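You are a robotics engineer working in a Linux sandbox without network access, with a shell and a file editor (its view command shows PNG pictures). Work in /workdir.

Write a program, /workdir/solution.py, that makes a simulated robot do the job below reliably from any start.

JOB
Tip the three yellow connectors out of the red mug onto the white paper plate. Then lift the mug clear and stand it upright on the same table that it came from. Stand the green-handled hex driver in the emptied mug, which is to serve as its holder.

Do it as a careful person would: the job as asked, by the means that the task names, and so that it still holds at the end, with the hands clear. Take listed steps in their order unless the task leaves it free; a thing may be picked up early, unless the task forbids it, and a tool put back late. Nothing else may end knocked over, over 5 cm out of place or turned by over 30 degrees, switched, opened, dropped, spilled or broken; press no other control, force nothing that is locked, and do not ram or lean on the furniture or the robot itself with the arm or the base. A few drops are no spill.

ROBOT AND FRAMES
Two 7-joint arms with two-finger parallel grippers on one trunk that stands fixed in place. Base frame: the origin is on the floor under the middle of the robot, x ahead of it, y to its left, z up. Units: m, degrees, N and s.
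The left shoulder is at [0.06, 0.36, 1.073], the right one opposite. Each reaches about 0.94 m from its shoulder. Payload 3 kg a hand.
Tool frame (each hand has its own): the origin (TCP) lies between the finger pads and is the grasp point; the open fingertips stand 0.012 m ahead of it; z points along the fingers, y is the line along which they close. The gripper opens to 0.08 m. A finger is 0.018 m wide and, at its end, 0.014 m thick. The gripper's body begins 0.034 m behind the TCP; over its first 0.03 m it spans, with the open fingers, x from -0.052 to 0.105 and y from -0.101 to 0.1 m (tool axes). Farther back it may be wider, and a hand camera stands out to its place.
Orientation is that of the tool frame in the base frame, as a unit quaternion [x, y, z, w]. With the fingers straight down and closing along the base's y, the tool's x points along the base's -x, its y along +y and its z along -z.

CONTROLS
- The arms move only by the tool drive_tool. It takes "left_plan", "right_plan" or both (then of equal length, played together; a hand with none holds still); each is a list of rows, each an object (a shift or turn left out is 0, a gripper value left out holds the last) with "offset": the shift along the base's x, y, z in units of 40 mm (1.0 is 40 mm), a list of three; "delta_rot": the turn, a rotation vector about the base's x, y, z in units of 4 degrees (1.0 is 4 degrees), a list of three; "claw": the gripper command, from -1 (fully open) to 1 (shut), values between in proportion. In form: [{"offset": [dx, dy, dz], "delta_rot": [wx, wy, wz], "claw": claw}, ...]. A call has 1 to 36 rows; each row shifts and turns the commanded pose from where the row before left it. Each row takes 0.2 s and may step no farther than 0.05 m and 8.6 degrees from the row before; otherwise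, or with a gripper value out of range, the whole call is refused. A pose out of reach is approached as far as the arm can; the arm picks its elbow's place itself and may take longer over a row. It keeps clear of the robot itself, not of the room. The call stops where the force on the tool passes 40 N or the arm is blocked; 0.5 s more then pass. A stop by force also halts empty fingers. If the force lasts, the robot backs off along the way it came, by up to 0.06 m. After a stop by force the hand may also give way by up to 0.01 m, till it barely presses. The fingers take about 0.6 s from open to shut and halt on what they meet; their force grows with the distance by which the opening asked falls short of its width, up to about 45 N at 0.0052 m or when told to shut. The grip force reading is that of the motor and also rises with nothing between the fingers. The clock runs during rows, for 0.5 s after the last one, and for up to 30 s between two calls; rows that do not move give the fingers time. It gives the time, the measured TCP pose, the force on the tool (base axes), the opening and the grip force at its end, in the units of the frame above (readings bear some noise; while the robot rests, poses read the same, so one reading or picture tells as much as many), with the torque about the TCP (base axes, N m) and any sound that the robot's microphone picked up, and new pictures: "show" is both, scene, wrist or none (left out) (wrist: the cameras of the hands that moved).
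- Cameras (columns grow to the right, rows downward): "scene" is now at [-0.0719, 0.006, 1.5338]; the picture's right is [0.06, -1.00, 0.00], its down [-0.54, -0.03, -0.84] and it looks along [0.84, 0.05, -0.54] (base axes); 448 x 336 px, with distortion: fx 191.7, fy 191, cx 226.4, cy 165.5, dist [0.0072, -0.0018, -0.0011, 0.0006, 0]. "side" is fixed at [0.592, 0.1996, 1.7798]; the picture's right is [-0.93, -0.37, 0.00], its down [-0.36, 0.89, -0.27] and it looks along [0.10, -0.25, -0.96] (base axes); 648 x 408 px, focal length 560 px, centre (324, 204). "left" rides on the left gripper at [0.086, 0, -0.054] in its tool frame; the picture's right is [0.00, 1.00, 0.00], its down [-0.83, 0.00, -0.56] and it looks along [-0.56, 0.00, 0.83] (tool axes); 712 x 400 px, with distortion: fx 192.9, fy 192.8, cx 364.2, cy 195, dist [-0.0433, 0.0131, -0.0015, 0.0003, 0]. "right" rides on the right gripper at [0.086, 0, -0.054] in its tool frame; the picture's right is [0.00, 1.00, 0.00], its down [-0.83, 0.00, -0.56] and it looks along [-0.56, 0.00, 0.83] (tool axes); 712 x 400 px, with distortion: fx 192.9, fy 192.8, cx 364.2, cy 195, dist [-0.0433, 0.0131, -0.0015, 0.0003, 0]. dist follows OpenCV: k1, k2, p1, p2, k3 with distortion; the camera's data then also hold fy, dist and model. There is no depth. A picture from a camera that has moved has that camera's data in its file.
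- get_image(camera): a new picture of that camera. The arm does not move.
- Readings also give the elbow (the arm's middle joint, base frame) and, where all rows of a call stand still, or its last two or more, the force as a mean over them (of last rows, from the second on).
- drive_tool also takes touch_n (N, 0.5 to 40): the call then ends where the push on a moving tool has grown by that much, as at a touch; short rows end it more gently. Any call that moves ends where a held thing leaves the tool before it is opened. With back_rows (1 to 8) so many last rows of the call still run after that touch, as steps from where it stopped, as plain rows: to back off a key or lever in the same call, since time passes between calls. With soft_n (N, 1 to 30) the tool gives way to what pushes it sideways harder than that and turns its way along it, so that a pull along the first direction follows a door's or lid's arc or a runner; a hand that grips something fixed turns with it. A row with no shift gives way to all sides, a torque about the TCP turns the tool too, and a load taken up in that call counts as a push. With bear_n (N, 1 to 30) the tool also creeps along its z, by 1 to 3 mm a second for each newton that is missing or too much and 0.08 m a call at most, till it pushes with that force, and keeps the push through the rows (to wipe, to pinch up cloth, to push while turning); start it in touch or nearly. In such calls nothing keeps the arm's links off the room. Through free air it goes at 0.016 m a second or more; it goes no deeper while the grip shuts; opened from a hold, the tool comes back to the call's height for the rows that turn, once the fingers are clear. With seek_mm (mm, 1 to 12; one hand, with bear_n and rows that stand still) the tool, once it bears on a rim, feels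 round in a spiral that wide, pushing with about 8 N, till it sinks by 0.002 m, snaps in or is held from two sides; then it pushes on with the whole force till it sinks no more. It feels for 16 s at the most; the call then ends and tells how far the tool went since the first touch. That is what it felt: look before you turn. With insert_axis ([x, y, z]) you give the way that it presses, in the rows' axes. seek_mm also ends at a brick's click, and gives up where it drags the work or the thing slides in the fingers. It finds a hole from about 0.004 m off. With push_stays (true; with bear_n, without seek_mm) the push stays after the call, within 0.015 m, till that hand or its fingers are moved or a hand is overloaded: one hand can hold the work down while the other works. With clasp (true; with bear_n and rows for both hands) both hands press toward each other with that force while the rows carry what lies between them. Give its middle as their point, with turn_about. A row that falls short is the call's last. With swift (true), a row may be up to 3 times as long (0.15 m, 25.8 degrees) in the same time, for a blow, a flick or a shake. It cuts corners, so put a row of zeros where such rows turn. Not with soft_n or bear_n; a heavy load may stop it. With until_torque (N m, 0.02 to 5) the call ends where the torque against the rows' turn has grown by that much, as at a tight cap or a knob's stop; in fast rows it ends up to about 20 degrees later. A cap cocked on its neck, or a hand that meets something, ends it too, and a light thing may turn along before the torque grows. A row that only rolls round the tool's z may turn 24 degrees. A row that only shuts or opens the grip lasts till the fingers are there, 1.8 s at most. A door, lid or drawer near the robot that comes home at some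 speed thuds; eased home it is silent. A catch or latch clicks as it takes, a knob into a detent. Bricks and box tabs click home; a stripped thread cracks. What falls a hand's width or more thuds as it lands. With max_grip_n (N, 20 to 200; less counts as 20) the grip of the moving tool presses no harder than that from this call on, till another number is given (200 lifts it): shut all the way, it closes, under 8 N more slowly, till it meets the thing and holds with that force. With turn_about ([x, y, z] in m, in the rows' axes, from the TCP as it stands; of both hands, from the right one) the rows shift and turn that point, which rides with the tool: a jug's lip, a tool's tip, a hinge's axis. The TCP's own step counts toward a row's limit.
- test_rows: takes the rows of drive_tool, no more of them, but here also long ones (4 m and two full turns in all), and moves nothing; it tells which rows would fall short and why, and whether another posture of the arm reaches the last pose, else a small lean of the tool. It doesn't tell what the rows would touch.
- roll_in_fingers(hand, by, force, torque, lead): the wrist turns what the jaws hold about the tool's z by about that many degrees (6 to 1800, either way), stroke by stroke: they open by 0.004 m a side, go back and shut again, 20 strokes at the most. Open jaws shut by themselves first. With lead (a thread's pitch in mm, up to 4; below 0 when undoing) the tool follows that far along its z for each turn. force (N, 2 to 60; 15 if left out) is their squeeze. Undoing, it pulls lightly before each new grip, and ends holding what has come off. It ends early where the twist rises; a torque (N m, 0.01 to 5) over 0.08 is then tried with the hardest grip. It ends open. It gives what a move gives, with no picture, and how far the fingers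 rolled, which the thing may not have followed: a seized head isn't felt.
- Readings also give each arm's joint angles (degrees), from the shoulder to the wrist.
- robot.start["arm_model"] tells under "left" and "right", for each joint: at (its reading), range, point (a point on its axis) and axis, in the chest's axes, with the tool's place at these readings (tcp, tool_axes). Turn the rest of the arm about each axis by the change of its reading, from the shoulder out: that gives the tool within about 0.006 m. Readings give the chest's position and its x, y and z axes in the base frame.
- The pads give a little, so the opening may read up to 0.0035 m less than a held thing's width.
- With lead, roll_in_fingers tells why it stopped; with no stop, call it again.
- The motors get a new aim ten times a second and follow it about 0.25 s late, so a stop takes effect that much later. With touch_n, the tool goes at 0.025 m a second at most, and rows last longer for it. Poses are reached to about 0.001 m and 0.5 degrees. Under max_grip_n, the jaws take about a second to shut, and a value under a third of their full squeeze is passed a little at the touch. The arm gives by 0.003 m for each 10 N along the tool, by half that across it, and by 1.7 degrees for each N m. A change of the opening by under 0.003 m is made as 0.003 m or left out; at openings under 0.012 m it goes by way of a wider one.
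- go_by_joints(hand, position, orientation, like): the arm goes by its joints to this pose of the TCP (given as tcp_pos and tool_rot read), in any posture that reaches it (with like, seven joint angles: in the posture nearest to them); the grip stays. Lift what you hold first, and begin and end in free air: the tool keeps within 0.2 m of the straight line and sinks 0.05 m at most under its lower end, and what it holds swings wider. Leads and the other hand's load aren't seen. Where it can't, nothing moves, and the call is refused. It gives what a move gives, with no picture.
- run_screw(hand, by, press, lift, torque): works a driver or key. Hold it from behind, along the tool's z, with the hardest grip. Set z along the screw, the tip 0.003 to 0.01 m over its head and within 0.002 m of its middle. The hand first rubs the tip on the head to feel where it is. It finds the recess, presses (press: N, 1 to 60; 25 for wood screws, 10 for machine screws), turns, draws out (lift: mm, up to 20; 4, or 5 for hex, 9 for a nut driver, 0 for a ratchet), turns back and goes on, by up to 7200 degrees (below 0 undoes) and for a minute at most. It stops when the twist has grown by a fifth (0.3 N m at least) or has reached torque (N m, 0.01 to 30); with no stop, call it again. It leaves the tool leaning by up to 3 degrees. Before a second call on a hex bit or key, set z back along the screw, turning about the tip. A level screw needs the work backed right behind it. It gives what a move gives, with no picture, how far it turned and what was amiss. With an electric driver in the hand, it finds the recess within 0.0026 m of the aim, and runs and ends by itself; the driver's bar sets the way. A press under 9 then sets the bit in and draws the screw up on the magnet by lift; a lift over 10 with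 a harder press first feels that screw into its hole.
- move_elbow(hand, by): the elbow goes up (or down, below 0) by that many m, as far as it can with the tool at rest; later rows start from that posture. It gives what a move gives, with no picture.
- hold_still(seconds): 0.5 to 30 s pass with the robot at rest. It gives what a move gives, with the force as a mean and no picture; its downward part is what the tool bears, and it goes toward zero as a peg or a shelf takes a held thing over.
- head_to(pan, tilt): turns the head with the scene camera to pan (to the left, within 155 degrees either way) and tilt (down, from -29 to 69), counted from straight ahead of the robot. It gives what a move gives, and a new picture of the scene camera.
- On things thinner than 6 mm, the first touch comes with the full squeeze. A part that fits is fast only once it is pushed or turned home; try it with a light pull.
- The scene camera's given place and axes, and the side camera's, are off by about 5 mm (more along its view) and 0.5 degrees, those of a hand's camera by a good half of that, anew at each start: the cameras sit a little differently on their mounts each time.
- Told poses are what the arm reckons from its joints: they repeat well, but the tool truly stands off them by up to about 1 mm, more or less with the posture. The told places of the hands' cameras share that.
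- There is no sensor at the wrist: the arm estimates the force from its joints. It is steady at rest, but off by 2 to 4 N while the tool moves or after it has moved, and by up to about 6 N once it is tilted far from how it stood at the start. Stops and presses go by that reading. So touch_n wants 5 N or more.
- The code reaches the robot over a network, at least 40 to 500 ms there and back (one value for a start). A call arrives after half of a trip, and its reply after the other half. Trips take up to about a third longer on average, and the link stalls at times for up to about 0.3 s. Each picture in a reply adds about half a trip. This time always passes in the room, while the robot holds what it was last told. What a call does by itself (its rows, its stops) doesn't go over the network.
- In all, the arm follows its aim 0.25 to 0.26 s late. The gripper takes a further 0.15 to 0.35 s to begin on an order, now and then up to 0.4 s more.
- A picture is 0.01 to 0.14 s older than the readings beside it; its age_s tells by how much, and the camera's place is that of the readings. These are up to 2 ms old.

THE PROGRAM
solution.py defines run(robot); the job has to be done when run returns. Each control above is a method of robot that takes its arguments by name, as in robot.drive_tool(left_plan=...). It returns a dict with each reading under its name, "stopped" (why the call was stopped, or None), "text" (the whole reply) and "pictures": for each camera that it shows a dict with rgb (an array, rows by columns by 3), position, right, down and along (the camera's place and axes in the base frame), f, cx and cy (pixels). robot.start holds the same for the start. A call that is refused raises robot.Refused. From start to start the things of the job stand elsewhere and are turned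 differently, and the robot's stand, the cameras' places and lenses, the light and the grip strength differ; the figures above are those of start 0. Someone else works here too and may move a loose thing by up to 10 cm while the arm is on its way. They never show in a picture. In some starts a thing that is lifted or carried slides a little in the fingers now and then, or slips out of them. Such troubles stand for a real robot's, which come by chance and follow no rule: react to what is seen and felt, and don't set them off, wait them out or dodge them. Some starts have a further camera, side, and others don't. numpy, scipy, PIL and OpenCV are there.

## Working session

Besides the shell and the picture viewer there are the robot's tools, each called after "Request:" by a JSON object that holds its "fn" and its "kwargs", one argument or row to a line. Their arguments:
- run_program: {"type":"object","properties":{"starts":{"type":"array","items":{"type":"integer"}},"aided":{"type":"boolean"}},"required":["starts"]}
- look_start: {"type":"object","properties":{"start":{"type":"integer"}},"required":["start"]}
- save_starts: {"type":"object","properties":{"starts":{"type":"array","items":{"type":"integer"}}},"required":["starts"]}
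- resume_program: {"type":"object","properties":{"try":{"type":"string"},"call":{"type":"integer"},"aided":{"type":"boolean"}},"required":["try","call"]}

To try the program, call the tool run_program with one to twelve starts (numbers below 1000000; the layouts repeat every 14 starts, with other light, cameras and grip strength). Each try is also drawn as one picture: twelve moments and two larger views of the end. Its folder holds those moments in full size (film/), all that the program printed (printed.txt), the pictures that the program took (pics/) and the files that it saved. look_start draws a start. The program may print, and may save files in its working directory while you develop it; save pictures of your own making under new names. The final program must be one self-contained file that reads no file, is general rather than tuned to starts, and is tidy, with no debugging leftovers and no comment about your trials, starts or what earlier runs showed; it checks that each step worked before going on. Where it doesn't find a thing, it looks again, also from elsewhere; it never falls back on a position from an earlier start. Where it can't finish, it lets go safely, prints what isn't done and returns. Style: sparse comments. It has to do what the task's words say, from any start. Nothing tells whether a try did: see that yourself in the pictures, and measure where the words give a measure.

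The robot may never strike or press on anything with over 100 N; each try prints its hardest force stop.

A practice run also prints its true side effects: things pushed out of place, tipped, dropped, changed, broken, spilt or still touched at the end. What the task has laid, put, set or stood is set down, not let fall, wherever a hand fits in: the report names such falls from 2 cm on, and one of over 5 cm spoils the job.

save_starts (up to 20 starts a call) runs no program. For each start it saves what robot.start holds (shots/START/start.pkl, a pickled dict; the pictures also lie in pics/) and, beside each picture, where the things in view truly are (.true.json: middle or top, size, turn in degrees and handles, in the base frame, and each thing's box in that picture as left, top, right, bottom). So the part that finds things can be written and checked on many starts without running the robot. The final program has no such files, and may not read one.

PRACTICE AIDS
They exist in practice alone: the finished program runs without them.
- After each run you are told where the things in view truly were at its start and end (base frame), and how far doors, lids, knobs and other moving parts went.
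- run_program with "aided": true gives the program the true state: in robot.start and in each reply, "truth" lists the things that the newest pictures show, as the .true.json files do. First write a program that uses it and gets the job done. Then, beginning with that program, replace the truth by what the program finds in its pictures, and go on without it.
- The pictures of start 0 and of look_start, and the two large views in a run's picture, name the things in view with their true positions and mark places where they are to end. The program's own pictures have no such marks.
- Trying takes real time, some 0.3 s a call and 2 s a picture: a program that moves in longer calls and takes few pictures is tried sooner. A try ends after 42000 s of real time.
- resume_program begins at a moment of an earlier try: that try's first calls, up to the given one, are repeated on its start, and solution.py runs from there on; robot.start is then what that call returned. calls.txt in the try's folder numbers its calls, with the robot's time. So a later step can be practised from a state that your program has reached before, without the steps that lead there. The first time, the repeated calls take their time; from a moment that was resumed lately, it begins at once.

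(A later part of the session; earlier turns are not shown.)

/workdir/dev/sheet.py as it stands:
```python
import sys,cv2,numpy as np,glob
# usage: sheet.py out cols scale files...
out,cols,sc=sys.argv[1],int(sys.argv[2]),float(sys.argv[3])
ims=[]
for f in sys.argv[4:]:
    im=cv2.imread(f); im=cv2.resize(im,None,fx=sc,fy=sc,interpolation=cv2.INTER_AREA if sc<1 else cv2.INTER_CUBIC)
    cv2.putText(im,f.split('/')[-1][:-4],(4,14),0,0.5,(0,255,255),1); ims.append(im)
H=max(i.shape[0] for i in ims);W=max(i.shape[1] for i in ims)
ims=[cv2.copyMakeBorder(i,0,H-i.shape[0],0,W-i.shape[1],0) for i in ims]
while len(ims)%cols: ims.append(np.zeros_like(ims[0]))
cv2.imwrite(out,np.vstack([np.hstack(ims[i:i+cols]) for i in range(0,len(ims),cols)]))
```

```bash
cd /workdir && cat src/d_arm.py src/e_poses.py
```

```text
class Setback(Exception):
    """A step has not worked, so things have to be looked at anew."""


class Chain:
    """An arm's joints, for telling beforehand how easily it takes a pose."""

    def __init__(self, start, hand):
        model = start["arm_model"][hand]
        chest = Pose(start["chest position"], np.array(start["chest axes"]).T)
        self.zero, self.limits = np.array(model["at"]), np.array(model["range"])
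        self.points, self.axes = chest.place(model["point"]), np.array(model["axis"]) @ chest.R.T
        self.tool = chest @ Pose(model["tcp"], np.array(model["tool_axes"]).T)

    def forward(self, angles):
        link, points, axes = Pose(np.zeros(3)), [], []
        turns = Rotation.from_rotvec(self.axes * (angles - self.zero)[:, None], degrees=True).as_matrix()
        for point, axis, rotation in zip(self.points, self.axes, turns):
            points.append(link.place(point))
            axes.append(link.R @ axis)
            link = link @ Pose(point - rotation @ point, rotation)
        return link @ self.tool, np.array(points), np.array(axes)

    def solve(self, pose):
        """Joint angles with the elbow up, and the degrees to spare before a limit (below 0: out of reach)."""
        angles, free = self.zero * [1, 1, 0, 1, 1, 1, 1], [0, 1, 3, 4, 5]
        for _ in range(20):
            tool, points, axes = self.forward(angles)
            error = np.append(pose.p - tool.p, 0.3 * (pose.R[:, 2] - tool.R[:, 2]))
            if np.linalg.norm(error) < 0.001:
                break
            slopes = np.hstack([np.cross(axes, tool.p - points), 0.3 * np.cross(axes, tool.R[:, 2])])[free]
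            step = np.degrees(np.linalg.solve(slopes @ slopes.T + 2e-4 * np.eye(5), slopes @ error))
            angles[free] += step * min(1, 25 / np.abs(step).max())
            angles[3] = max(angles[3], STRAIGHT_ELBOW)
        roll = azimuth(tool.R.T @ pose.R[:, 0]) * np.sign(axes[6] @ tool.R[:, 2])
        angles[6] = wrap(angles[6] + roll, self.limits[6].mean())
        spare = min((angles - self.limits[:, 0]).min(), (self.limits[:, 1] - angles).min(), angles[3] - STRAIGHT_ELBOW)
        return angles, spare if np.linalg.norm(error) < 0.001 else -1.0

    def reaches(self, poses, spare):
        return all(self.solve(pose)[1] > spare for pose in poses)


def subdivide(start, poses, step, swing):
    path = []
    for last, pose in zip([start] + poses, poses):
        rotation = turn_between(last, pose)
        count = int(max(np.linalg.norm(pose.p - last.p) / step, np.linalg.norm(rotation) / swing) + 0.999) or 1
        path += [Pose(last.p + share * (pose.p - last.p), turn(rotation, share) @ last.R)
                 for share in np.arange(1, count + 1) / count]
    return path


def dipped(tool):
    """The tool pose, turned down if need be, so that the wrist stays higher than the fingers."""
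    lacking = 98 - tool.tilt()
    return Pose(tool.p, turn(unit(np.cross(Z, tool.R[:, 2])), lacking) @ tool.R) if lacking > 0 else tool


class Arm:
    def __init__(self, robot, hand):
        self.robot, self.hand = robot, hand
        self.side = 1 if hand == "left" else -1
        self.chain = Chain(robot.start, hand)
        self.load = self.held = self.pinch = self.width = self.view = None
        self.floor, self.wary = 0.0, False
        self.read(robot.start)
        self.mount = mount_error(View(robot.start["pictures"][hand], self.pose, self.opening))

    def read(self, reply):
        self.pose = Pose(reply[f"{self.hand}_tcp_pos"], Rotation.from_quat(reply[f"{self.hand}_tool_rot"]).as_matrix())
        self.opening = reply[f"{self.hand}_gripper_width"]
        self.angles = np.array(reply[f"{self.hand}_joint angles"])

    def look(self):
        picture = self.robot.get_image(camera=self.hand)["pictures"][self.hand]
        self.view = View(picture, self.pose, self.opening, self.mount)
        return self.view

    def plan(self, path, **more):
        return {f"{self.hand}_plan": [
            {"offset": ((pose.p - last.p) / 0.04).tolist(), "delta_rot": (turn_between(last, pose) / 4).tolist(), **more}
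            for last, pose in zip([self.pose] + path, path)]}

    def can_follow(self, poses):
        try:
            return "would fall short" not in self.robot.test_rows(**self.plan(poses))["text"]
        except self.robot.Refused:
            return False

    def move(self, poses, step=0.04, swing=8.0, touch=None):
        """Go through the poses; with touch (N), stop at a touch and tell whether there was one."""
        if min(pose.lowest(HOUSING) for pose in poses) < min(self.floor, self.pose.lowest(HOUSING) - 0.001):
            raise Setback(f"the {self.hand} hand would meet the table")
        options = {"touch_n": touch or 20} if touch or self.wary else {}
        while poses:
            path = subdivide(self.pose, poses, step, min(swing, 3) if self.wary else swing)
            path, poses = path[:36], path[36:]
            reply = self.robot.drive_tool(**self.plan(path), **options)
            self.read(reply)
            stop = reply["stopped"] or ""
            if self.load is not None and (self.opening < self.width / 3 or "left the tool" in stop):
                self.load = self.held = None
                raise Setback("it slipped out of the fingers")
            if stop and touch:
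                return True
            if stop or np.linalg.norm(self.pose.p - path[-1].p) > 0.008:
                self.wary = True
                raise Setback(f"the {self.hand} arm fell short: {stop}")
        return False

    def carry(self, poses, **options):
        """As move, for poses of the held thing."""
        tools = [pose @ self.held.inverse() for pose in poses]
        return self.move([dipped(tool) for tool in tools] if self.load is MUG_POINTS else tools, **options)

    def grip(self, opening):
        claw = 1 - 2 * opening / OPEN
        self.read(self.robot.drive_tool(**{f"{self.hand}_plan": [{"claw": claw}]}))

    def hold(self, load, held):
        self.load, self.held, self.pinch, self.width = load, held, held.inverse().p, self.opening

    def raised(self, pose, level):
        """The pose, lifted if need be till the hand and its load are above a level."""
        points = HAND if self.load is None else np.vstack([HAND, self.held.place(self.load)])
        return pose + max(level - pose.lowest(points), 0) * Z

    def route(self, goal, level):
        """Up to a level, across while the wrist turns the way that its joints allow, and down."""
        first, last = self.raised(self.pose, level), self.raised(goal, level)
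        change = self.chain.solve(last)[0] - self.angles
        count = int(np.abs(change).max() / 35) + 1
        between = [Pose(first.p + share * (last.p - first.p), self.chain.forward(self.angles + share * change)[0].R)
                   for share in np.arange(1, count) / count]
        return [first] + [self.raised(pose, level) for pose in between] + [last, goal]


def watching(target, yaw, slope, distance):
    """The tool pose whose camera sees the target along yaw, slope degrees below level, clear of the fingers."""
    rotation = turn(Z, yaw) @ turn(Y, min(slope - 66, 0)) @ DOWN
    return Pose(target - distance * turn(Z, yaw) @ turn(Y, slope) @ X - rotation @ CAMERA, rotation)


def handle_grip(slope):
    """The tool in the mug's frame, pinching the top of the handle with the camera above."""
    return Pose(HANDLE_TOP, turn(Y, slope - 90) @ DOWN @ turn(Z, 180))


def rim_grips():
    """Tool poses in the mug's frame with a finger on either side of its wall, the plainest first."""
    return [Pose((MUG_R - 0.002) * heading(angle) + (MUG_H - 0.011) * Z,
                 turn(Z, angle) @ turn(X, slant) @ turn(Z, flip) @ DOWN)
            for slant, angle, flip in itertools.product(
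                (0, 22, -22, 35, -35, 48, -48), sorted(range(-130, 131, 10), key=abs), (90, -90))]


def above(mug, table):
    return mug + (table + CARRY_HEIGHT - mug.lowest(MUG_POINTS)) * Z


def righting(mug, table, swing=0.0):
    """The mug's way, just clear of the table, till it is upright and has swung round by so many degrees."""
    axis, middle = unit(np.cross(mug.R[:, 2], Z) + 1e-9 * X), (mug @ MUG_MIDDLE).p
    rotations = [turn(Z, min(2 * share, 1) * swing) @ turn(axis, share * mug.tilt()) @ mug.R
                 for share in np.linspace(0, 1, 9)]
    return [above(Pose(middle, rotation) @ MUG_MIDDLE.inverse(), table) for rotation in rotations]


def pouring(plate, yaw, tilt):
    """The mug with its lip low over the plate's well, short of the middle by about the connectors' run."""
    rotation = turn(Z, yaw) @ turn(Y, tilt)
    return Pose(plate - 0.045 * heading(yaw) + CARRY_HEIGHT * Z - rotation @ [MUG_R, 0, MUG_H], rotation)


def carrying(mug, plate, yaw, upright):
    """The mug's way from its place to the brink of pouring: low, and upright for that share of it."""
    start, end = (mug @ MUG_MIDDLE).p, (pouring(plate, yaw, BRINK) @ MUG_MIDDLE).p
    way = []
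    for share in np.linspace(0, 1, 9):
        tilt = BRINK * max(share - upright, 0) / (1 - upright)
        rotation = turn(Z, yaw + (1 - share) * wrap(azimuth(mug.R[:, 0]) - yaw)) @ turn(Y, tilt)
        middle = Pose(start + min(share / 0.8, 1) * (end - start), rotation)
        way.append(above(middle @ MUG_MIDDLE.inverse(), plate[2]))
    return way


def driver_grips():
    """Tool poses in the lying driver's frame, each with a cost that grows as it departs from the plain one."""
    grips = []
    for flip, lean, along, roll, skew in itertools.product(
            (0, 180), (0, 10, -10, -18, -26, 20, 32), (-0.012, -0.026, 0.01, 0.03), (0, -7, 7), (0, -10, 10, -20, 20)):
        rotation = turn(Z, skew) @ turn(X, roll) @ turn(Y, -lean) @ turn(Z, flip) @ DOWN
        lift = -GRIP_R - (FINGERS @ rotation[2]).min()
        grip = Pose(along * X + lift * rotation[:, 2] / rotation[2, 2], rotation)
        if grip.lowest(HOUSING) > 0.004:
            cost = flip / 90 + abs(lean) / 20 + abs(along + 0.012) / 0.015 + abs(roll) / 4 + abs(skew) / 10
            grips.append((cost, grip))
    return grips


def inserting(mug, yaw):
    """The driver's way into the mug, tip first, leaning ever more toward yaw as it will when let go."""
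    way = []
    for back, height, lean in ((0, MUG_H + 0.05, 12), (0, MUG_H + 0.015, 12), (0.012, 0.05, 17),
                               (0.023, MUG_FLOOR + 0.012, 26), (0.023, MUG_FLOOR, 26)):
        rotation = turn(Z, yaw + 180) @ turn(Y, 90 - lean)
        way.append(Pose(mug.p - back * heading(yaw) + height * Z - TIP * rotation[:, 0], rotation))
    return way


def solid_mug(mug):
    rings = [circle(MUG_R, height, 32) for height in np.linspace(0, MUG_H, 12)]
    return mug.place(np.vstack(rings + [MUG_POINTS, np.zeros(3)]))
```

```bash
cd /workdir && sed -n 1,270p src/f_job.py
```

```text
class Job:
    def __init__(self, robot):
        self.robot = robot
        self.arms = [Arm(robot, "left"), Arm(robot, "right")]
        self.table = self.mug = self.home = self.plate = self.driver = self.clutter = None
        self.way_back, self.plated, self.failed_grips = [], [], []
        self.lifted, self.tipped, self.facing = False, False, None

    def arms_by_side(self, left_first):
        return self.arms if left_first else self.arms[::-1]

    def other(self, arm):
        return self.arms[arm is self.arms[0]]

    def travel(self, arm, goal):
        level = self.table + TALLEST if self.table else arm.pose.p[2] - FINGERTIP
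        if np.linalg.norm(goal.p - arm.pose.p) > 0.01 or np.linalg.norm(turn_between(goal, arm.pose)) > 3:
            arm.move(arm.route(goal, level))

    def park(self, arm, x=0.62, y=0.3, yaw=-20):
        height = self.table + 0.33 if self.table else arm.pose.p[2]
        self.travel(arm, Pose((x, arm.side * y, height), turn(Z, arm.side * yaw) @ DOWN))

    def park_both(self, *place):
        inner, outer = sorted(self.arms, key=lambda arm: arm.side * arm.pose.p[1])
        try:
            self.park(inner, *place)
        finally:
            self.park(outer, *place)

    def let_go(self, arm, opening=AJAR):
        arm.load = arm.held = None
        arm.grip(opening)
        arm.move([arm.pose.backed(STANDOFF)], step=0.012)

    # Looking

    def look(self):
        return [arm.look() for arm in self.arms]

    def look_at(self, arm, target, yaw, slope, distance):
        pose = watching(target, yaw, slope, distance)
        inward = unit((arm.chain.points[0] - pose.p) * [1, 1, 0])
        nearer = (pose + shift * inward for shift in np.arange(0, 0.3, 0.02))
        self.travel(arm, next((near for near in nearer if arm.chain.reaches([near], 12)), pose))
        return arm.look()

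    def search(self, name, finder, views):
        """Look from one pair of places after another till the finder gives something."""
        found = finder(views)
        for place in ((0.5, 0.3, 0), (0.5, 0.18, 0), (0.7, 0.22, -10), (0.5, 0.45, 0), (0.6, 0.5, 45)):
            if found is not None:
                return found
            self.park_both(*place)
            found = finder(self.look())
        if found is None:
            raise Setback(f"the {name} is not to be seen")
        return found

    def spot_mug(self, views):
        if self.mug is not None:
            mug, overlap = refit_mug(views, self.mug)
            if overlap > 0.78 and mug.tilt() < 1:
                return mug
        red = locate_red(views)
        if red is None:
            return None
        foot = np.append(red[:2], self.table or red[2] - 0.04)
        mug, overlap = search_mug(views, foot, free_height=self.table is None)
        if overlap < 0.78 and self.lifted:
            fallen, better = search_fallen_mug(views, foot)
            if better > overlap + 0.03:
                mug, overlap = fallen, better
        return mug if overlap > 0.65 else None

    def spot_plate(self, views):
        for near, within in ((self.plate, 0.15), (self.home, 0.55)):
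            if near is not None:
                plate, score = find_plate(views, self.table, near, within)
                if score > 0.42:
                    return plate
        return None

    def spot_driver(self, views):
        found = [(np.linalg.norm(driver.p - view.eye), driver) for view in views
                 for driver in [find_driver(view, self.table)] if driver is not None]
        return min(found, key=lambda pair: pair[0])[1] if found else None

    def survey(self):
        views = self.look()
        self.mug = self.search("mug", self.spot_mug, views)
        if not self.lifted:
            self.table, self.home = self.mug.p[2], self.mug.p
        for arm in self.arms:
            arm.floor = self.table
        self.tipped |= self.mug.tilt() > 1
        self.plate = self.search("plate", self.spot_plate, views)
        self.driver = self.spot_driver(views) or self.driver
        self.clutter = Clutter(views, self.table, solid_mug(self.mug))
        return views

    def clear_round_mug(self, poses):
        """Whether the hand keeps off other things; close to the mug, its outline would pass for one."""
        points = np.vstack([pose.place(HAND) for pose in poses])
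        return self.clutter.room(points[flat_distance(points, (self.mug @ MUG_MIDDLE).p) > 0.14]) > 0.008

    # The mug

    def can_take_mug(self, arm, grip, way):
        reach = [(self.mug @ grip).backed(STANDOFF), self.mug @ grip]
        poses = reach + [mug @ grip for mug in way]
        if not (arm.chain.reaches(poses, 8) and self.clear_round_mug(reach)):
            return False
        self.park(self.other(arm))
        return arm.can_follow(arm.route(reach[0], self.table + TALLEST) + poses[1:])

    def plan_pour(self):
        if abs(azimuth(self.mug.R[:, 0])) > 60:
            return None
        arms = self.arms_by_side(self.plate[1] > self.mug.p[1])
        for arm, aim, slope, yaw, upright in itertools.product(
                arms, (0 * X, -0.04 * X), (33, 42, 25), (90, 105, 75), (0.5, 0.25, 0)):
            grip, yaw = handle_grip(slope), arm.side * yaw
            way = carrying(self.mug, self.plate + aim, yaw, upright) + [pouring(self.plate + aim, yaw, 130)]
            if self.can_take_mug(arm, grip, way):
                return arm, grip, aim, yaw, upright
        return None

    def plan_move(self):
        """An arm, a grip and a way for standing the mug on a free spot, best with its handle toward the robot."""
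        spot, upright = self.free_spot() + CARRY_HEIGHT * Z, righting(self.mug, self.table)[-1]
        grips = [grip for grip in rim_grips() if (self.mug @ grip).lowest(HAND) > self.table + 0.012]
        for facing in sorted(range(-150, 181, 30), key=abs):
            way = righting(self.mug, self.table, wrap(facing - azimuth(upright.R[:, 0])))
            for grip, arm in itertools.product(grips, self.arms_by_side(self.mug.p[1] > 0)):
                if self.can_take_mug(arm, grip, way + [Pose(spot, way[-1].R)]):
                    return arm, grip, way
        raise Setback("no arm can get at the mug")

    def sight_mug(self, arm, grip, tolerance):
        view = arm.look()
        mug, overlap = refit_mug([view], self.mug, free_height=True)
        if overlap < 0.5 or np.linalg.norm(mug.place(grip.p) - self.mug.place(grip.p)) > tolerance:
            raise Setback("the mug is not where it was")
        self.mug = mug
        return view

    def take_mug(self, arm, grip, views):
        arm.grip(AJAR)
        self.travel(arm, (self.mug @ grip).backed(STANDOFF))
        view = self.sight_mug(arm, grip, 0.03)
        if not self.lifted:
            self.table = self.plate[2] = self.mug.p[2]
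        self.clutter = Clutter(views + [view], self.table, solid_mug(self.mug))
        arm.move([(self.mug @ grip).backed(STANDOFF)], step=0.02)
        for gap in (0.05, 0.03, 0):
            if arm.move([(self.mug @ grip).backed(gap)], step=0.01, touch=8):
                raise Setback("the fingers met something on their way to the mug")
            self.sight_mug(arm, grip, 0.01)
        arm.grip(0)
        if not 0.001 < arm.opening < 0.018:
            arm.grip(AJAR)
            raise Setback("the fingers missed the mug")
        arm.hold(MUG_POINTS, arm.pose.inverse() @ self.mug)
        self.lifted, self.facing, self.way_back = True, np.eye(3), righting(self.mug, self.table)
        arm.carry(self.way_back[:1], step=0.008)
        if not self.check_hold(arm):
            self.lower_loads()
            raise Setback("the mug has slid in the fingers")

    def check_hold(self, arm):
        """Measure how the mug sits in the fingers, and tell whether they still have it about where they took it."""
        held, overlap = fit_held_mug(arm.look(), arm.held)
        if overlap < 0.5:
            return False
        arm.held = held
        return np.linalg.norm(held.inverse().p - arm.pinch) < 0.012

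    def check_plate(self, view, mug):
        view.open[view.outline(mug.place(MUG_BODY * [1.08, 1.08, 1.02]))] = 0
        plate = self.spot_plate([view])
        if plate is None or flat_distance(plate, self.plate) > 0.04:
            raise Setback("the plate is not where it was")
        self.plate = plate

    def pour(self, arm, aim, yaw, upright):
        for first, last in ((0, 4), (4, 7), (7, 9)):
            if first < 5:
                self.check_plate(arm.view, arm.pose @ arm.held)
            way = carrying(self.mug, self.plate + aim, yaw, upright)
            self.way_back = way[round(8 * upright):][::-1]
            arm.carry(way[first:last], step=0.02, swing=5)
            if not self.check_hold(arm):
                raise Setback("the mug has slid in the fingers")
        self.tipped = True
        for tilt, swing in ((102, 1.5), (111, 0.9), (120, 0.9), (128, 0.9), (115, 4), (136, 4)):
            arm.carry([pouring(self.plate + aim, yaw, tilt)], step=0.005, swing=swing)
            self.check_hold(arm)
            if tilt > 115 and not yellow_in_mug(arm.view, arm.pose @ arm.held):
                return
        raise Setback("a connector stays in the mug")

    def free_spot(self):
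        """Bare table near the mug's first place, clear of the plate, and with room to pick up the driver."""
        def cost(spot):
            crowding = 0 if self.driver is None else max(0.17 - flat_distance(spot, self.driver.p), 0)
            lacking = max(PLATE_R + MUG_R + 0.025 - flat_distance(spot, self.plate),
                          MUG_R + 0.01 - self.clutter.margin(spot), 0.075 - self.clutter.inside(spot), 0)
            return flat_distance(spot, self.home) + 1.5 * crowding + 20 * lacking

        return min(level_grid(np.append(self.home[:2], self.table), 0.12, 0.01).reshape(-1, 3), key=cost)

    def put_mug(self, arm):
        """Lift the held mug clear, bring it back upright, lower it till the table bears it, and let go."""
        mug = arm.pose @ arm.held
        if mug.tilt() > 20:
            arm.carry([mug + 0.015 * Z], step=0.008)
            reached = int(np.argmin([np.linalg.norm(pose.p - mug.p) for pose in self.way_back]))
            for first in range(reached, len(self.way_back), 2):
                self.check_hold(arm)
                arm.carry([pose + 0.015 * Z for pose in self.way_back[first:first + 2]], step=0.02, swing=5)
        self.check_hold(arm)
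        self.driver = self.spot_driver([arm.view]) or self.driver
        goal = Pose(self.free_spot(), self.facing)
        arm.carry([goal + (CARRY_HEIGHT + 0.005) * Z], step=0.02, swing=5)
        self.check_hold(arm)
        arm.carry([goal + 0.012 * Z], step=0.008, swing=3)
        if not arm.carry([goal + -0.015 * Z], step=0.002, touch=5):
            raise Setback("the mug has not met the table")
        self.mug = goal
        self.let_go(arm)

    def mug_is_empty(self):
        arm = self.arms_by_side(self.mug.p[1] > 0)[0]
        view = self.look_at(arm, self.mug.p, 45 * arm.side, 88, 0.26)
        self.park(arm)
        return not yellow_in_mug(view, self.mug)

    def empty_mug(self):
        for _ in range(5):
            views = self.survey()
            settled = self.mug.tilt() < 1 and flat_distance(self.mug.p, self.plate) > PLATE_R + MUG_R - 0.008
            if settled and self.tipped and self.mug_is_empty():
                return
            plan = settled and self.plan_pour()
            if plan:
                arm, grip, *manner = plan
                self.take_mug(arm, grip, views)
                self.pour(arm, *manner)
            elif settled and abs(azimuth(self.mug.R[:, 0])) < 15 and flat_distance(self.mug.p, self.free_spot()) < 0.02:
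                raise Setback("no arm can tip the mug over the plate")
            else:
                arm, grip, way = self.plan_move()
                self.take_mug(arm, grip, views)
                self.way_back, self.facing = way, way[-1].R
            self.put_mug(arm)
            self.clear_hands()
        raise Setback("the mug does not come empty")

    # The connectors

    def check_connectors(self):
        """Count them on the plate, and bring back any that has come to lie beside it."""
        arm, views = self.arms_by_side(self.plate[1] > self.mug.p[1])[0], []
        for yaw, distance in ((0, 0.25), (-50, 0.3), (50, 0.3), (0, 0.35), (-50, 0.3), (50, 0.3), (0, 0.25)):
            views = views[-2:] + [self.look_at(arm, self.plate, yaw, 72, distance)]
            self.plate = self.search("plate", self.spot_plate, views[-1:])
            patches = find_connectors(views[-1], self.plate)
```

```bash
cd /workdir && sed -n 271,520p src/f_job.py; cat dev/probe.py; cat build.sh
```

```text
            self.plated = [place for place, count in patches if flat_distance(place, self.plate) < PLATE_R
                           for _ in range(count)]
            if len(self.plated) >= CONNECTORS:
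                return
            strays = [place for place, _ in patches if flat_distance(place, self.plate) >= PLATE_R]
            if strays and len(views) > 1:
                self.take_connector(arm, min(strays, key=lambda place: flat_distance(place, self.plate)), views)
                self.lay_connector(arm)
                views = []
        raise Setback("not all connectors show on the plate")

    def take_connector(self, arm, place, views):
        rim = self.plate + circle(PLATE_R, PLATE_H, 120)
        clutter = Clutter(views, self.table, place[None], np.vstack([solid_mug(self.mug), rim]))
        grips = [Pose(np.append(place[:2], self.table + FINGERTIP), turn(Z, yaw) @ turn(Y, lean) @ DOWN)
                 for lean in (0, 20, -20) for yaw in range(-180, 180, 15)]
        goal = max((grip for grip in grips if arm.chain.reaches([grip, grip + 0.15 * Z], 10)),
                   key=lambda grip: min(clutter.room(grip.place(HAND)), 0.025) - grip.R[2, 2] / 20, default=None)
        if goal is None or clutter.room(goal.place(HAND)) < 0.004:
            raise Setback("the hand cannot get at a stray connector")
        arm.grip(AJAR)
        self.travel(arm, goal + 0.06 * Z)
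        seen = [place for place, _ in find_connectors(arm.look(), np.append(goal.p[:2], self.table))
                if flat_distance(place, goal.p) < 0.015]
        if not seen:
            raise Setback("the stray connector is not where it was")
        goal.p[:2] = seen[0][:2]
        if arm.move([goal + 0.06 * Z, goal + 0.01 * Z], step=0.01, touch=8):
            raise Setback("the hand met something above the connector")
        arm.move([goal + -0.005 * Z], step=0.002, touch=5)
        arm.grip(0)
        if not 0.005 < arm.opening < 0.025:
            arm.grip(AJAR)
            raise Setback("the fingers missed the connector")
        arm.hold(CONNECTOR_POINTS, arm.pose.inverse() @ Pose(np.append(goal.p[:2], self.table)))
        arm.move([arm.pose + 0.03 * Z], step=0.01)

    def lay_connector(self, arm):
        spots = np.vstack([self.plate, self.plate + circle(WELL_R - 0.025, 0, 12)])
        spot = max(spots, key=lambda spot: min((flat_distance(spot, place) for place in self.plated), default=0))
        goal = Pose(spot + 0.004 * Z) @ arm.held.inverse()
        self.travel(arm, goal + 0.025 * Z)
        arm.move([goal + -0.005 * Z], step=0.003, touch=5)
        self.let_go(arm, arm.opening + 0.008)

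    # The driver

    def plan_insertion(self, arm, grip):
        """The heading in which the hand can put the driver into the mug with this grip, if there is one."""
        held, mug = pinched(grip.inverse()), cKDTree(solid_mug(self.mug))
        for yaw in -arm.side * np.array([90, 75, 105, 60, 120]):
            poses = [driver @ held.inverse() for driver in inserting(self.mug, yaw)]
            points = np.vstack([pose.place(HOUSING) for pose in poses])
            if (points[:, 2].min() > self.table + 0.025 and mug.query(points, distance_upper_bound=0.02)[0].min() > 0.012
                    and self.clear_round_mug(poses) and arm.chain.reaches(poses[::2], 10)):
                return yaw
        return None

    def grip_room(self, arm, driver, grip):
        """The room round the hand at this grip, or 0 where the arm cannot take it."""
        pose = driver @ grip
        room = self.clutter.room(pose.place(HAND))
        return room if room > 0.004 and arm.chain.reaches([pose, pose + HOVER * Z], 5) else 0.0

    def plan_driver(self, arm):
        """A grip, and the heading for the insertion, or None where the driver has to be laid elsewhere first."""
        def cost(option):
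            plainness, grip = option
            cramped = max(0.035 - self.clutter.room((self.driver @ grip).place(HAND)), 0)
            failed = sum(np.linalg.norm(turn_between(grip, other)) < 15 for other in self.failed_grips)
            return plainness + 150 * cramped + 2 * failed

        grips = [grip for _, grip in sorted(driver_grips(), key=cost) if self.grip_room(arm, self.driver, grip)]
        direct = ((grip, self.plan_insertion(arm, grip)) for grip in grips[:60] if grip.p[0] < 0)
        for grip, yaw in itertools.chain((plan for plan in direct if plan[1] is not None), ((grip, None) for grip in grips)):
            if arm.can_follow(arm.route(self.driver @ grip + HOVER * Z, self.table + TALLEST) + [self.driver @ grip]):
                return grip, yaw
        raise Setback("the hand cannot get at the driver")

    def take_driver(self, arm, grip):
        arm.grip(AJAR)
        self.travel(arm, self.driver @ grip + HOVER * Z)
        expected, driver = self.driver, find_driver(arm.look(), self.table)
        if driver is None or flat_distance(driver.place(DRIVER_POINTS), expected.place(DRIVER_POINTS)).max() > 0.03:
            raise Setback("the driver is not where it was")
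        self.driver, goal = driver, driver @ grip
        arm.move([goal + HOVER * Z])
        for height in (0.065, 0.03, 0.012):
            if arm.move([goal + height * Z], step=0.02, touch=8):
                self.failed_grips.append(grip)
                raise Setback("the hand met something above the driver")
            if not driver_lies_at(arm.look(), driver):
                raise Setback("the driver is not where it was")
        arm.move([goal + -0.005 * Z], step=0.002, touch=5)
        for _ in range(3):
            arm.grip(0)
            if arm.opening < 2 * GRIP_R + 0.001:
                break
            arm.grip(arm.opening + 0.006)
        if not 0.013 < arm.opening < 2 * GRIP_R + 0.001:
            self.failed_grips.append(grip)
            arm.grip(AJAR)
            raise Setback("the fingers missed the driver")
        arm.hold(DRIVER_POINTS, pinched(arm.pose.inverse() @ self.driver))
        inward = self.off_the_edge(arm)
        arm.move([arm.pose + 0.004 * Z, arm.pose + 0.01 * Z + inward, arm.pose + 0.03 * Z + inward], step=0.01)

    def off_the_edge(self, arm):
        """The shift that brings the driver's grip well over the table as it is lifted."""
        def cost(shift):
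            cramped = self.clutter.room((arm.pose + shift).place(HAND)) < 0.015 and shift.any()
            return cramped + np.linalg.norm(shift) + 3 * max(0.08 - self.clutter.inside(self.driver.p + shift), 0)

        return min(level_grid(np.zeros(3), 0.08, 0.02).reshape(-1, 3).round(3), key=cost)

    def lay_driver(self, arm):
        """Lay the held driver down where the plainest grip will be easy."""
        plain, grip = min(driver_grips(), key=lambda option: option[0])[1], arm.held.inverse()
        places = [(np.linalg.norm(shift) + abs(yaw) / 1000, Pose(self.driver.p + shift, turn(Z, yaw) @ self.driver.R))
                  for shift in level_grid(np.zeros(3), 0.15, 0.03).reshape(-1, 3) for yaw in range(-90, 91, 30)]
        goal = next((place for _, place in sorted(places, key=lambda pair: pair[0])
                     if self.clutter.margin(place.place(DRIVER_POINTS)) > 0.04 and self.grip_room(arm, place, grip) > 0.015
                     and self.grip_room(arm, place, plain) > 0.035 and arm.chain.reaches([place @ plain], 20)), self.driver)
        self.travel(arm, goal @ grip + 0.06 * Z)
        arm.move([goal @ grip + -0.005 * Z], step=0.004, touch=5)
        self.driver = goal
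        self.let_go(arm)

    def watch_driver(self, arm):
        view = self.other(arm).look()
        held = measure_held_driver(view, arm.pose, arm.held)
        if held is None:
            raise Setback("the driver does not show in the fingers")
        arm.held = held
        return view

    def insert_driver(self, arm, yaw):
        self.travel(arm, inserting(self.mug, yaw)[0] @ arm.held.inverse())
        for _ in range(5):
            mug = self.spot_mug([self.watch_driver(arm)])
            if mug is None or mug.tilt() > 1:
                raise Setback("the mug is not where it was")
            self.mug, way = mug, inserting(mug, yaw)
            tip = (arm.pose @ arm.held).place(TIP * X)
            if np.linalg.norm(tip - way[1].place(TIP * X)) < 0.008:
                break
            arm.carry(way[:2] if flat_distance(tip, mug.p) > 0.02 else way[1:2], step=0.015, swing=4)
        else:
            raise Setback("the driver's tip does not stay over the mug")
        if arm.carry(way[2:3], step=0.01, swing=4, touch=8):
            raise Setback("the driver met something on its way in")
        self.watch_driver(arm)
        if not arm.carry(way[3:4], step=0.01, swing=4, touch=8):
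            arm.carry([way[4] + -0.008 * Z], step=0.002, touch=5)
        if (arm.pose @ arm.held).place(TIP * X)[2] > self.table + MUG_FLOOR + 0.02:
            raise Setback("the driver has not reached the mug's floor")
        self.let_go(arm)

    def stand_driver(self):
        views = self.look()
        self.mug = self.search("mug", self.spot_mug, views)
        if self.mug.tilt() > 1:
            self.empty_mug()
        elif driver_stands_in(views, self.mug):
            return
        self.driver = self.search("driver", self.spot_driver, views)
        arm, helper = self.arms_by_side(self.driver.p[1] > self.mug.p[1] - 0.05)
        self.park(helper)
        for _ in range(3):
            arm.grip(OPEN)
            bearing = azimuth(self.driver.p - arm.chain.points[0])
            close = [self.look_at(arm, self.driver.p, bearing + yaw * arm.side, 62, 0.3) for yaw in (40, -40)]
            self.driver = self.search("driver", self.spot_driver, close)
            self.clutter = Clutter(views + close, self.table, self.driver.place(DRIVER_POINTS), solid_mug(self.mug))
            grip, yaw = self.plan_driver(arm)
            if yaw is not None:
                break
            self.take_driver(arm, grip)
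            self.lay_driver(arm)
        else:
            raise Setback("the driver does not come to lie within an easy grip")
        self.travel(helper, watching(self.mug.p + 0.17 * Z, yaw + 110 * arm.side, 25, 0.34))
        self.take_driver(arm, grip)
        self.insert_driver(arm, yaw)
        arm.move([arm.raised(arm.pose, self.table + 0.2)])
        arm.grip(OPEN)
        views = [self.look_at(arm, self.mug.p + MUG_H * Z, -60 * arm.side, 55, 0.3), helper.look()]
        self.mug = self.search("mug", self.spot_mug, views)
        if self.mug.tilt() > 1 or not driver_stands_in(views, self.mug):
            raise Setback("the driver does not stand in the mug")

    # Running

    def clear_hands(self):
        for arm in self.arms:
            if arm.load is MUG_POINTS:
                self.put_mug(arm)
            elif arm.load is DRIVER_POINTS:
                self.lay_driver(arm)
            elif arm.load is CONNECTOR_POINTS:
                self.lay_connector(arm)
            elif self.table and arm.pose.lowest(HAND) < self.table + MUG_H:
                if arm.opening > 0.005:
                    arm.grip(max(arm.opening, AJAR))
                arm.move([arm.pose.backed(0.06)], step=0.012)
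        self.park_both()
        for arm in self.arms:
            if arm.opening < OPEN - 0.002:
                arm.grip(OPEN)

    def lower_loads(self):
        """Set down what the hands hold just where it is."""
        for arm in self.arms:
            if arm.load is not None:
                lowest = (arm.pose @ arm.held).lowest(arm.load)
                way_down = min(lowest + 0.05, arm.pose.lowest(HOUSING) - 0.002) - self.table
                arm.move([arm.pose + -way_down * Z], step=0.004, touch=5)
                self.let_go(arm)

    def recover(self):
        if not self.attempt(self.clear_hands, 2):
            self.attempt(self.lower_loads, 2)
            self.attempt(self.clear_hands, 2)

    def attempt(self, step, tries, remedy=None):
        for _ in range(tries):
            try:
                step()
                return True
            except (Setback, self.robot.Refused) as why:
                print(f"Setback: {why}")
            if remedy:
                remedy()
        return False


def run(robot):
    job = Job(robot)
    if not job.attempt(job.empty_mug, 8, job.recover):
        print("Not done: emptying the mug and standing it down, and standing the driver in it.")
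        return
    if not job.attempt(job.check_connectors, 4, job.recover):
        print("Not done: getting all three connectors onto the plate.")
    if not job.attempt(job.stand_driver, 10, job.recover):
        print("Not done: standing the driver in the mug.")


# ---- dev probe ----
import time as _time, traceback as _tb
_run, _T, _S = run, {}, {'t': 0, 'n': 0}
_log = open('log.txt', 'w')
def LOG(*a):
    print(f"{_S['t']:.0f}s c{_S['n']}", *a, file=_log, flush=True)
def _mm(v): return np.round(np.asarray(v) * 1000).astype(int).tolist()
class _Proxy:
    def __init__(s, r): s.__dict__['r'] = r
    def __getattr__(s, n):
        f = getattr(s.r, n)
        if n in ('start', 'Refused'): return f
        def g(**k):
            o = f(**k); _S['n'] += 1; _note(o)
            if o.get('stopped'): LOG('  STOP', o['stopped'][:100])
            if o.get('sound'): LOG('  SOUND', o['sound'])
            if n == 'test_rows' and 'would fall short' in o['text']: LOG('  test_rows', o['text'][:200].replace('\n', ' '))
            return o
        return g
def _note(o):
    _S['t'] = o.get('time', _S['t'])
    for h in ('left', 'right'): _S[h] = o.get(h + '_grip_force', _S.get(h))
    for t in o.get('truth') or []: _T[t['name']] = t
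    if o.get('truth'): _T['conn'] = [t['centre'] for t in o['truth'] if t['name'] == 'power connector']
def _vs(kind, P):
    if P is None: return 'None'
    if kind == 'plate':
        return f"{_mm(P)}" + (f" err {_mm((P - _T['paper plate']['centre'])[:2])}" if 'paper plate' in _T else '')
    name, c = ('mug', [-0.019, 0, 0.0475]) if kind == 'mug' else ('hex driver', [0.0335, 0, 0])
    tilt = P.tilt() if kind == 'mug' else np.degrees(np.arcsin(-P.R[2, 0]))
    s = f"{_mm(P.p)} yaw {azimuth(P.R[:, 0]):.0f} tilt {tilt:.0f}"
    if name in _T: s += f" | err {_mm(P.place(c) - _T[name]['centre'])} true yaw {_T[name]['yaw']} tilt {_T[name]['tilt']}"
    return s
def _hook(owner, name, say):
    f = getattr(owner, name) if owner else globals()[name]
    def g(*a, **k):
        t0 = _time.process_time()
        try: r = f(*a, **k)
        except Setback as e:
            LOG(name, 'SETBACK', e); raise
        LOG(name, say(a, r), f'({_time.process_time() - t0:.1f})' if _time.process_time() - t0 > 1 else ''); return r
    if owner: setattr(owner, name, g)
    else: globals()[name] = g
def _grip(g): return f"p {_mm(g.p)} z {np.round(g.R[:, 2], 2)} x {np.round(g.R[:, 0], 2)}"
_hook(Job, 'spot_mug', lambda a, r: _vs('mug', r))
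_hook(None, 'find_plate', lambda a, r: _vs('plate', r[0]) + f' score {r[1]:.2f}')
_hook(Job, 'spot_driver', lambda a, r: _vs('driver', r))
_hook(None, 'fit_held_mug', lambda a, r: f"ov {r[1]:.2f} tcp in mug {_mm(r[0].inverse().p)} " + _vs('mug', a[0].tool @ r[0]))
_hook(None, 'measure_held_driver', lambda a, r: 'None' if r is None else f"tip in tool {_mm(r.place(TIP * X))} " + _vs('driver', a[1] @ r))
_hook(None, 'yellow_in_mug', lambda a, r: r)
_hook(None, 'driver_stands_in', lambda a, r: r)
_hook(None, 'driver_lies_at', lambda a, r: r)
_hook(None, 'find_connectors', lambda a, r: f"{[(_mm((p - a[1])[:2]), n) for p, n in r]} true {[_mm((c - a[1])) for c in _T.get('conn', [])]}")
_hook(Job, 'plan_pour', lambda a, r: r and (r[0].hand, _grip(r[1]), r[2:]))
_hook(Job, 'plan_driver', lambda a, r: f"{_grip(r[0])} yaw {r[1]} room {a[0].clutter.room((a[0].driver @ r[0]).place(HAND)):.3f} spare {a[1].chain.solve(a[0].driver @ r[0])[1]:.0f}")
_hook(Job, 'off_the_edge', lambda a, r: _mm(r))
for _n in ('refit_mug', 'search_mug', 'search_fallen_mug'): _hook(None, _n, lambda a, r: f'ov {r[1]:.2f} ' + _vs('mug', r[0]))
_hook(Job, 'plan_move', lambda a, r: (r[0].hand, _grip(r[1]), azimuth(r[2][-1].R[:, 0])))
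_hook(Job, 'take_connector', lambda a, r: a[1].opening)
_hook(Job, 'free_spot', lambda a, r: _mm(r - a[0].home))
_hook(Job, 'take_mug', lambda a, r: f"table {a[0].table:.4f} w {a[1].opening} force {_S.get(a[1].hand)}")
_hook(Job, 'take_driver', lambda a, r: f"w {a[1].opening} " + _vs('driver', a[1].pose @ a[1].held))
_hook(Job, 'let_go', lambda a, r: f"z {a[1].pose.backed(-0.075).p[2]:.4f} " + str([(n, _T[n]['centre'], _T[n]['tilt']) for n in ('mug', 'hex driver') if n in _T]))
for _n in ('empty_mug', 'pour', 'put_mug', 'check_connectors', 'lay_driver', 'insert_driver', 'stand_driver', 'clear_hands', 'lower_loads'): _hook(Job, _n, lambda a, r: 'done')
_ci = Clutter.__init__
def _cinit(s, views, table, thing, *k):
    _ci(s, views, table, thing, *k); c = thing.mean(0)
    def ij(P): return np.clip(np.round((P[:, :2] - c[:2]) / 0.008 + 40).astype(int), 0, 80)
    H = np.zeros((81, 81)); k = ij(s.covered.data); H[80 - k[:, 0], 80 - k[:, 1]] = 0.025
    k = ij(s.things.data); np.maximum.at(H, (80 - k[:, 0], 80 - k[:, 1]), s.things.data[:, 2] - table)
    im = cv2.applyColorMap((np.clip(H / 0.15, 0, 1) * 255).astype(np.uint8), cv2.COLORMAP_JET); k = ij(thing); im[80 - k[:, 0], 80 - k[:, 1]] = 255
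    k = ij(s.beyond.data); im[80 - k[:, 0], 80 - k[:, 1]] = 60
    cv2.imwrite(f"clutter{_S['n']:03d}.png", cv2.resize(im, (400, 400), interpolation=0))
Clutter.__init__ = _cinit
def run(robot):
    _note(robot.start)
    try: _run(_Proxy(robot))
    except Exception: LOG(_tb.format_exc()); raise
    LOG('END')
#!/bin/bash
cd /workdir; cat src/*.py > solution.py; for x in "$@"; do cat dev/$x.py >> solution.py; done; python3 -m py_compile solution.py && wc -l solution.py; rm -rf __pycache__
```

```bash
cd /workdir && cat runs/025_start151/log.txt | cut -c1-170 | head -70; ls runs/025_start151/pics | head -80
```

```text
0s c2 search_mug ov 0.86 [657, 18, 738] yaw -0 tilt 0 
0s c2 spot_mug [657, 18, 738] yaw -0 tilt 0 
0s c2 find_plate [725, -302, 738] score 0.72 
0s c2 spot_driver [830, 309, 747] yaw -99 tilt -0 
5s c4 plan_pour ('right', 'p [-58, 0, 71] z [ 0.84  0.   -0.54] x [0.54 0.   0.84]', (array([0., 0., 0.]), -90, 0.5)) 
12s c7 refit_mug ov 0.85 [662, 21, 737] yaw 1 tilt 0 
15s c10 refit_mug ov 0.83 [660, 21, 740] yaw 0 tilt 0 
17s c12 refit_mug ov 0.80 [660, 21, 740] yaw 0 tilt 0 
19s c14 refit_mug ov 0.72 [659, 21, 741] yaw 1 tilt 0 
22s c17 fit_held_mug ov 0.75 tcp in mug [-58, -1, 73] [664, 19, 766] yaw -0 tilt 3 
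22s c17 take_mug table 0.7372 w 0.0139 force 20.9 (1.2)
22s c17 find_plate [731, -302, 737] score 0.67 
26s c19 fit_held_mug ov 0.73 tcp in mug [-59, -1, 74] [695, -89, 768] yaw -33 tilt 1 
26s c19 find_plate [731, -306, 737] score 0.72 
30s c21 fit_held_mug ov 0.72 tcp in mug [-60, -1, 74] [714, -170, 792] yaw -67 tilt 47 
34s c23 fit_held_mug ov 0.73 tcp in mug [-58, -2, 71] [732, -172, 812] yaw 107 tilt 93 
36s c25 fit_held_mug ov 0.59 tcp in mug [-60, -2, 75] [726, -179, 812] yaw 110 tilt 93 (1.6)
42s c27 fit_held_mug ov 0.68 tcp in mug [-59, -1, 72] [736, -188, 840] yaw 87 tilt 114 
45s c29 fit_held_mug ov 0.05 tcp in mug [-54, -13, 105] [741, -172, 870] yaw 105 tilt 121 (1.3)
45s c29 yellow_in_mug False 
45s c29 pour done (4.6)
48s c31 fit_held_mug ov 0.04 tcp in mug [-52, -12, 117] [742, -162, 880] yaw 105 tilt 115 (1.4)
53s c33 fit_held_mug ov 0.04 tcp in mug [-57, -13, 95] [723, -167, 797] yaw -98 tilt 59 (1.5)
58s c35 fit_held_mug ov 0.32 tcp in mug [-63, -16, 136] [674, -90, 740] yaw -68 tilt 41 (1.6)
61s c37 fit_held_mug ov 0.41 tcp in mug [-70, -8, 145] [699, -131, 703] yaw -48 tilt 6 (1.3)
61s c37 spot_driver None 
61s c37 free_spot [0, 0, -1] 
66s c39 fit_held_mug ov 0.81 tcp in mug [-72, -2, 74] [655, 19, 759] yaw -0 tilt 10 
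69s c41   STOP stopped in row 4 (right hand): the force on the tool changed by as much as was asked; the commanded 
72s c43 let_go z 0.8205 [] 
72s c43 put_mug done (6.5)
80s c45 clear_hands done 
80s c47 refit_mug ov 0.87 [653, 17, 737] yaw 5 tilt 0 
80s c47 spot_mug [653, 17, 737] yaw 5 tilt 0 
80s c47 find_plate [725, -302, 737] score 0.71 
80s c47 spot_driver [832, 312, 746] yaw -100 tilt -0 
87s c50 yellow_in_mug False 
87s c50 empty_mug done (14.8)
89s c52 find_plate [727, -304, 737] score 0.72 
89s c52 find_connectors [([-13, 7], 1), ([24, -4], 1), ([-8, -18], 1)] true [] 
89s c52 check_connectors done 
89s c54 refit_mug ov 0.95 [653, 17, 737] yaw 7 tilt 0 
89s c54 spot_mug [653, 17, 737] yaw 7 tilt 0 
89s c54 driver_stands_in False 
89s c54 spot_driver [832, 312, 746] yaw -100 tilt -0 
100s c60 spot_driver [834, 312, 746] yaw -100 tilt -0 
100s c61 plan_driver p [-13, 0, 5] z [ 0.17  0.03 -0.98] x [-0.97 -0.17 -0.17] yaw -90 room 0.034 spare 25 (1.4)
112s c68 driver_lies_at True 
114s c70 driver_lies_at True 
116s c72 driver_lies_at True 
118s c73   STOP stopped in row 8 (left hand): the force on the tool changed by as much as was asked; the commanded p
120s c74 off_the_edge [0, 0, 0] 
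121s c75 take_driver w 0.0167 [837, 309, 776] yaw -89 tilt -0 
123s c76   STOP stopped in row 4 (left hand): the held thing left the tool; the commanded pose is now the measured o
123s c76 insert_driver SETBACK it slipped out of the fingers
123s c76 stand_driver SETBACK it slipped out of the fingers
130s c79 clear_hands done 
130s c81 refit_mug ov 0.87 [653, 17, 737] yaw 5 tilt 0 
130s c81 spot_mug [653, 17, 737] yaw 5 tilt 0 
130s c81 driver_stands_in False 
130s c81 spot_driver [835, 312, 746] yaw -87 tilt -0 
138s c86 spot_driver [837, 310, 746] yaw -88 tilt -0 
138s c87 plan_driver p [-27, 0, 5] z [ 0.17  0.   -0.98] x [-0.98  0.   -0.17] yaw -90 room 0.036 spare 26 (1.2)
150s c94 driver_lies_at True 
152s c96 driver_lies_at True 
154s c98 driver_lies_at True 
156s c99   STOP stopped in row 8 (left hand): the force on the tool changed by as much as was asked; the commanded p
158s c100 off_the_edge [0, 0, 0] 
159s c101 take_driver w 0.0165 [839, 308, 775] yaw -88 tilt -1 
166s c103 measure_held_driver tip in tool [-141, 0, 35] [653, -7, 1002] yaw 88 tilt 79 
000_left.json
000_left.png
000_right.json
000_right.png
000_scene.json
000_scene.png
000_side.json
000_side.png
001_left.json
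001_left.png
002_right.json
002_right.png
009_right.json
009_right.png
012_right.json
012_right.png
014_right.json
014_right.png
017_right.json
017_right.png
020_right.json
020_right.png
023_right.json
023_right.png
025_right.json
025_right.png
028_right.json
028_right.png
030_right.json
030_right.png
033_right.json
033_right.png
035_right.json
035_right.png
038_right.json
038_right.png
040_right.json
040_right.png
043_right.json
043_right.png
046_right.json
046_right.png
048_right.json
048_right.png
057_left.json
057_left.png
058_right.json
058_right.png
061_left.json
061_left.png
065_right.json
065_right.png
066_left.json
066_left.png
067_right.json
067_right.png
072_left.json
072_left.png
074_left.json
074_left.png
081_left.json
081_left.png
084_left.json
084_left.png
087_left.json
087_left.png
089_left.json
089_left.png
099_left.json
099_left.png
100_right.json
100_right.png
103_left.json
103_left.png
106_left.json
106_left.png
112_left.json
112_left.png
115_left.json
115_left.png
```

```bash
cd /workdir && cat runs/025_start152/log.txt | cut -c1-170 | head -40; ls runs/025_start152/pics | head -30; cat runs/025_start152/calls.txt | head -30 | cut -c1-200
```

```text
0s c2 search_mug ov 0.86 [660, -32, 738] yaw 2 tilt 0 
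0s c2 spot_mug [660, -32, 738] yaw 2 tilt 0 
0s c2 find_plate [700, -298, 738] score 0.66 
0s c2 spot_driver [811, 100, 747] yaw 42 tilt -0 
5s c4 plan_pour ('right', 'p [-58, 0, 71] z [ 0.84  0.   -0.54] x [0.54 0.   0.84]', (array([0., 0., 0.]), -90, 0.5)) 
13s c7 refit_mug ov 0.85 [661, -31, 738] yaw 1 tilt 0 
16s c10 refit_mug ov 0.83 [660, -31, 739] yaw 1 tilt 0 
18s c12 refit_mug ov 0.77 [660, -31, 737] yaw 1 tilt 0 
20s c14 refit_mug ov 0.73 [659, -31, 741] yaw 1 tilt 0 
24s c16 take_mug SETBACK the fingers missed the mug
24s c16 empty_mug SETBACK the fingers missed the mug
34s c20 clear_hands done 
34s c22 refit_mug ov 0.87 [579, -16, 741] yaw 0 tilt 0 
34s c22 spot_mug [579, -16, 741] yaw 0 tilt 0 
34s c22 find_plate [698, -294, 741] score 0.62 
34s c22 spot_driver [809, 102, 749] yaw 42 tilt -0 
34s c23 plan_pour ('right', 'p [-58, 0, 71] z [ 0.84  0.   -0.54] x [0.54 0.   0.84]', (array([0., 0., 0.]), -90, 0.5)) 
43s c26 refit_mug ov 0.83 [583, -14, 736] yaw 0 tilt 0 
46s c29 refit_mug ov 0.81 [582, -14, 737] yaw -0 tilt 0 
48s c31 refit_mug ov 0.80 [580, -14, 740] yaw -0 tilt 0 
50s c33 refit_mug ov 0.75 [580, -14, 741] yaw -0 tilt 0 
54s c36 fit_held_mug ov 0.77 tcp in mug [-59, -1, 72] [584, -17, 765] yaw -1 tilt 2 
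54s c36 take_mug table 0.7359 w 0.014 force 24.6 (1.1)
54s c36 find_plate [704, -298, 736] score 0.65 
57s c38 fit_held_mug ov 0.79 tcp in mug [-59, -1, 72] [640, -105, 765] yaw -34 tilt 0 
57s c38 find_plate [704, -298, 736] score 0.74 
62s c40 fit_held_mug ov 0.74 tcp in mug [-60, 1, 72] [683, -166, 790] yaw -65 tilt 46 
66s c42 fit_held_mug ov 0.70 tcp in mug [-59, 1, 72] [705, -160, 813] yaw 92 tilt 95 
68s c44 fit_held_mug ov 0.73 tcp in mug [-59, 1, 70] [705, -170, 824] yaw 87 tilt 102 
72s c46 fit_held_mug ov 0.72 tcp in mug [-59, 2, 71] [704, -179, 836] yaw 89 tilt 111 
75s c48 fit_held_mug ov 0.74 tcp in mug [-59, 1, 71] [705, -191, 847] yaw 90 tilt 120 
75s c48 yellow_in_mug False 
75s c48 pour done (2.0)
78s c50 fit_held_mug ov 0.72 tcp in mug [-59, 2, 70] [706, -191, 862] yaw 90 tilt 120 
82s c52 fit_held_mug ov 0.75 tcp in mug [-59, 1, 71] [692, -165, 814] yaw -82 tilt 70 
85s c54 fit_held_mug ov 0.76 tcp in mug [-59, 1, 73] [668, -148, 794] yaw -56 tilt 23 
88s c56 fit_held_mug ov 0.79 tcp in mug [-59, 1, 72] [657, -136, 781] yaw -45 tilt 1 
88s c56 spot_driver [815, 107, 744] yaw 44 tilt -0 
88s c56 free_spot [50, 0, -5] 
91s c58 fit_held_mug ov 0.74 tcp in mug [-59, 1, 73] [630, -18, 771] yaw -0 tilt 1 
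000_left.json
000_left.png
000_right.json
000_right.png
000_scene.json
000_scene.png
000_side.json
000_side.png
001_left.json
001_left.png
002_right.json
002_right.png
009_right.json
009_right.png
012_right.json
012_right.png
015_right.json
015_right.png
017_right.json
017_right.png
026_left.json
026_left.png
027_right.json
027_right.png
032_right.json
032_right.png
035_right.json
035_right.png
038_right.json
038_right.png
1 0.5 s get_image
2 0.9 s get_image
3 4.6 s drive_tool
4 4.8 s test_rows
5 6.3 s drive_tool
6 12.7 s drive_tool
7 12.9 s get_image
8 14.2 s drive_tool
9 15.9 s drive_tool
10 16.1 s get_image
11 17.9 s drive_tool
12 18.1 s get_image
13 20.3 s drive_tool
14 20.6 s get_image
15 22.4 s drive_tool
16 23.9 s drive_tool
17 24.8 s drive_tool
18 26.5 s drive_tool
19 32.6 s drive_tool
20 34.0 s drive_tool
21 34.2 s get_image
22 34.6 s get_image
23 35.4 s test_rows
24 36.9 s drive_tool
25 42.8 s drive_tool
26 43.0 s get_image
27 44.3 s drive_tool
28 46.0 s drive_tool
29 46.2 s get_image
30 47.9 s drive_tool
```

```bash
cd /workdir && P=runs/025_start151/pics; python3 dev/sheet.py view/a.png 3 0.7 $P/025_right.png $P/028_right.png $P/030_right.png $P/033_right.png $P/035_right.png $P/038_right.png $P/040_right.png $P/043_right.png $P/046_right.png; P=runs/025_start152/pics; python3 dev/sheet.py view/b.png 3 0.7 $P/009_right.png $P/012_right.png $P/015_right.png $P/017_right.png $P/027_right.png $P/032_right.png
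```

```text
(no output)
```

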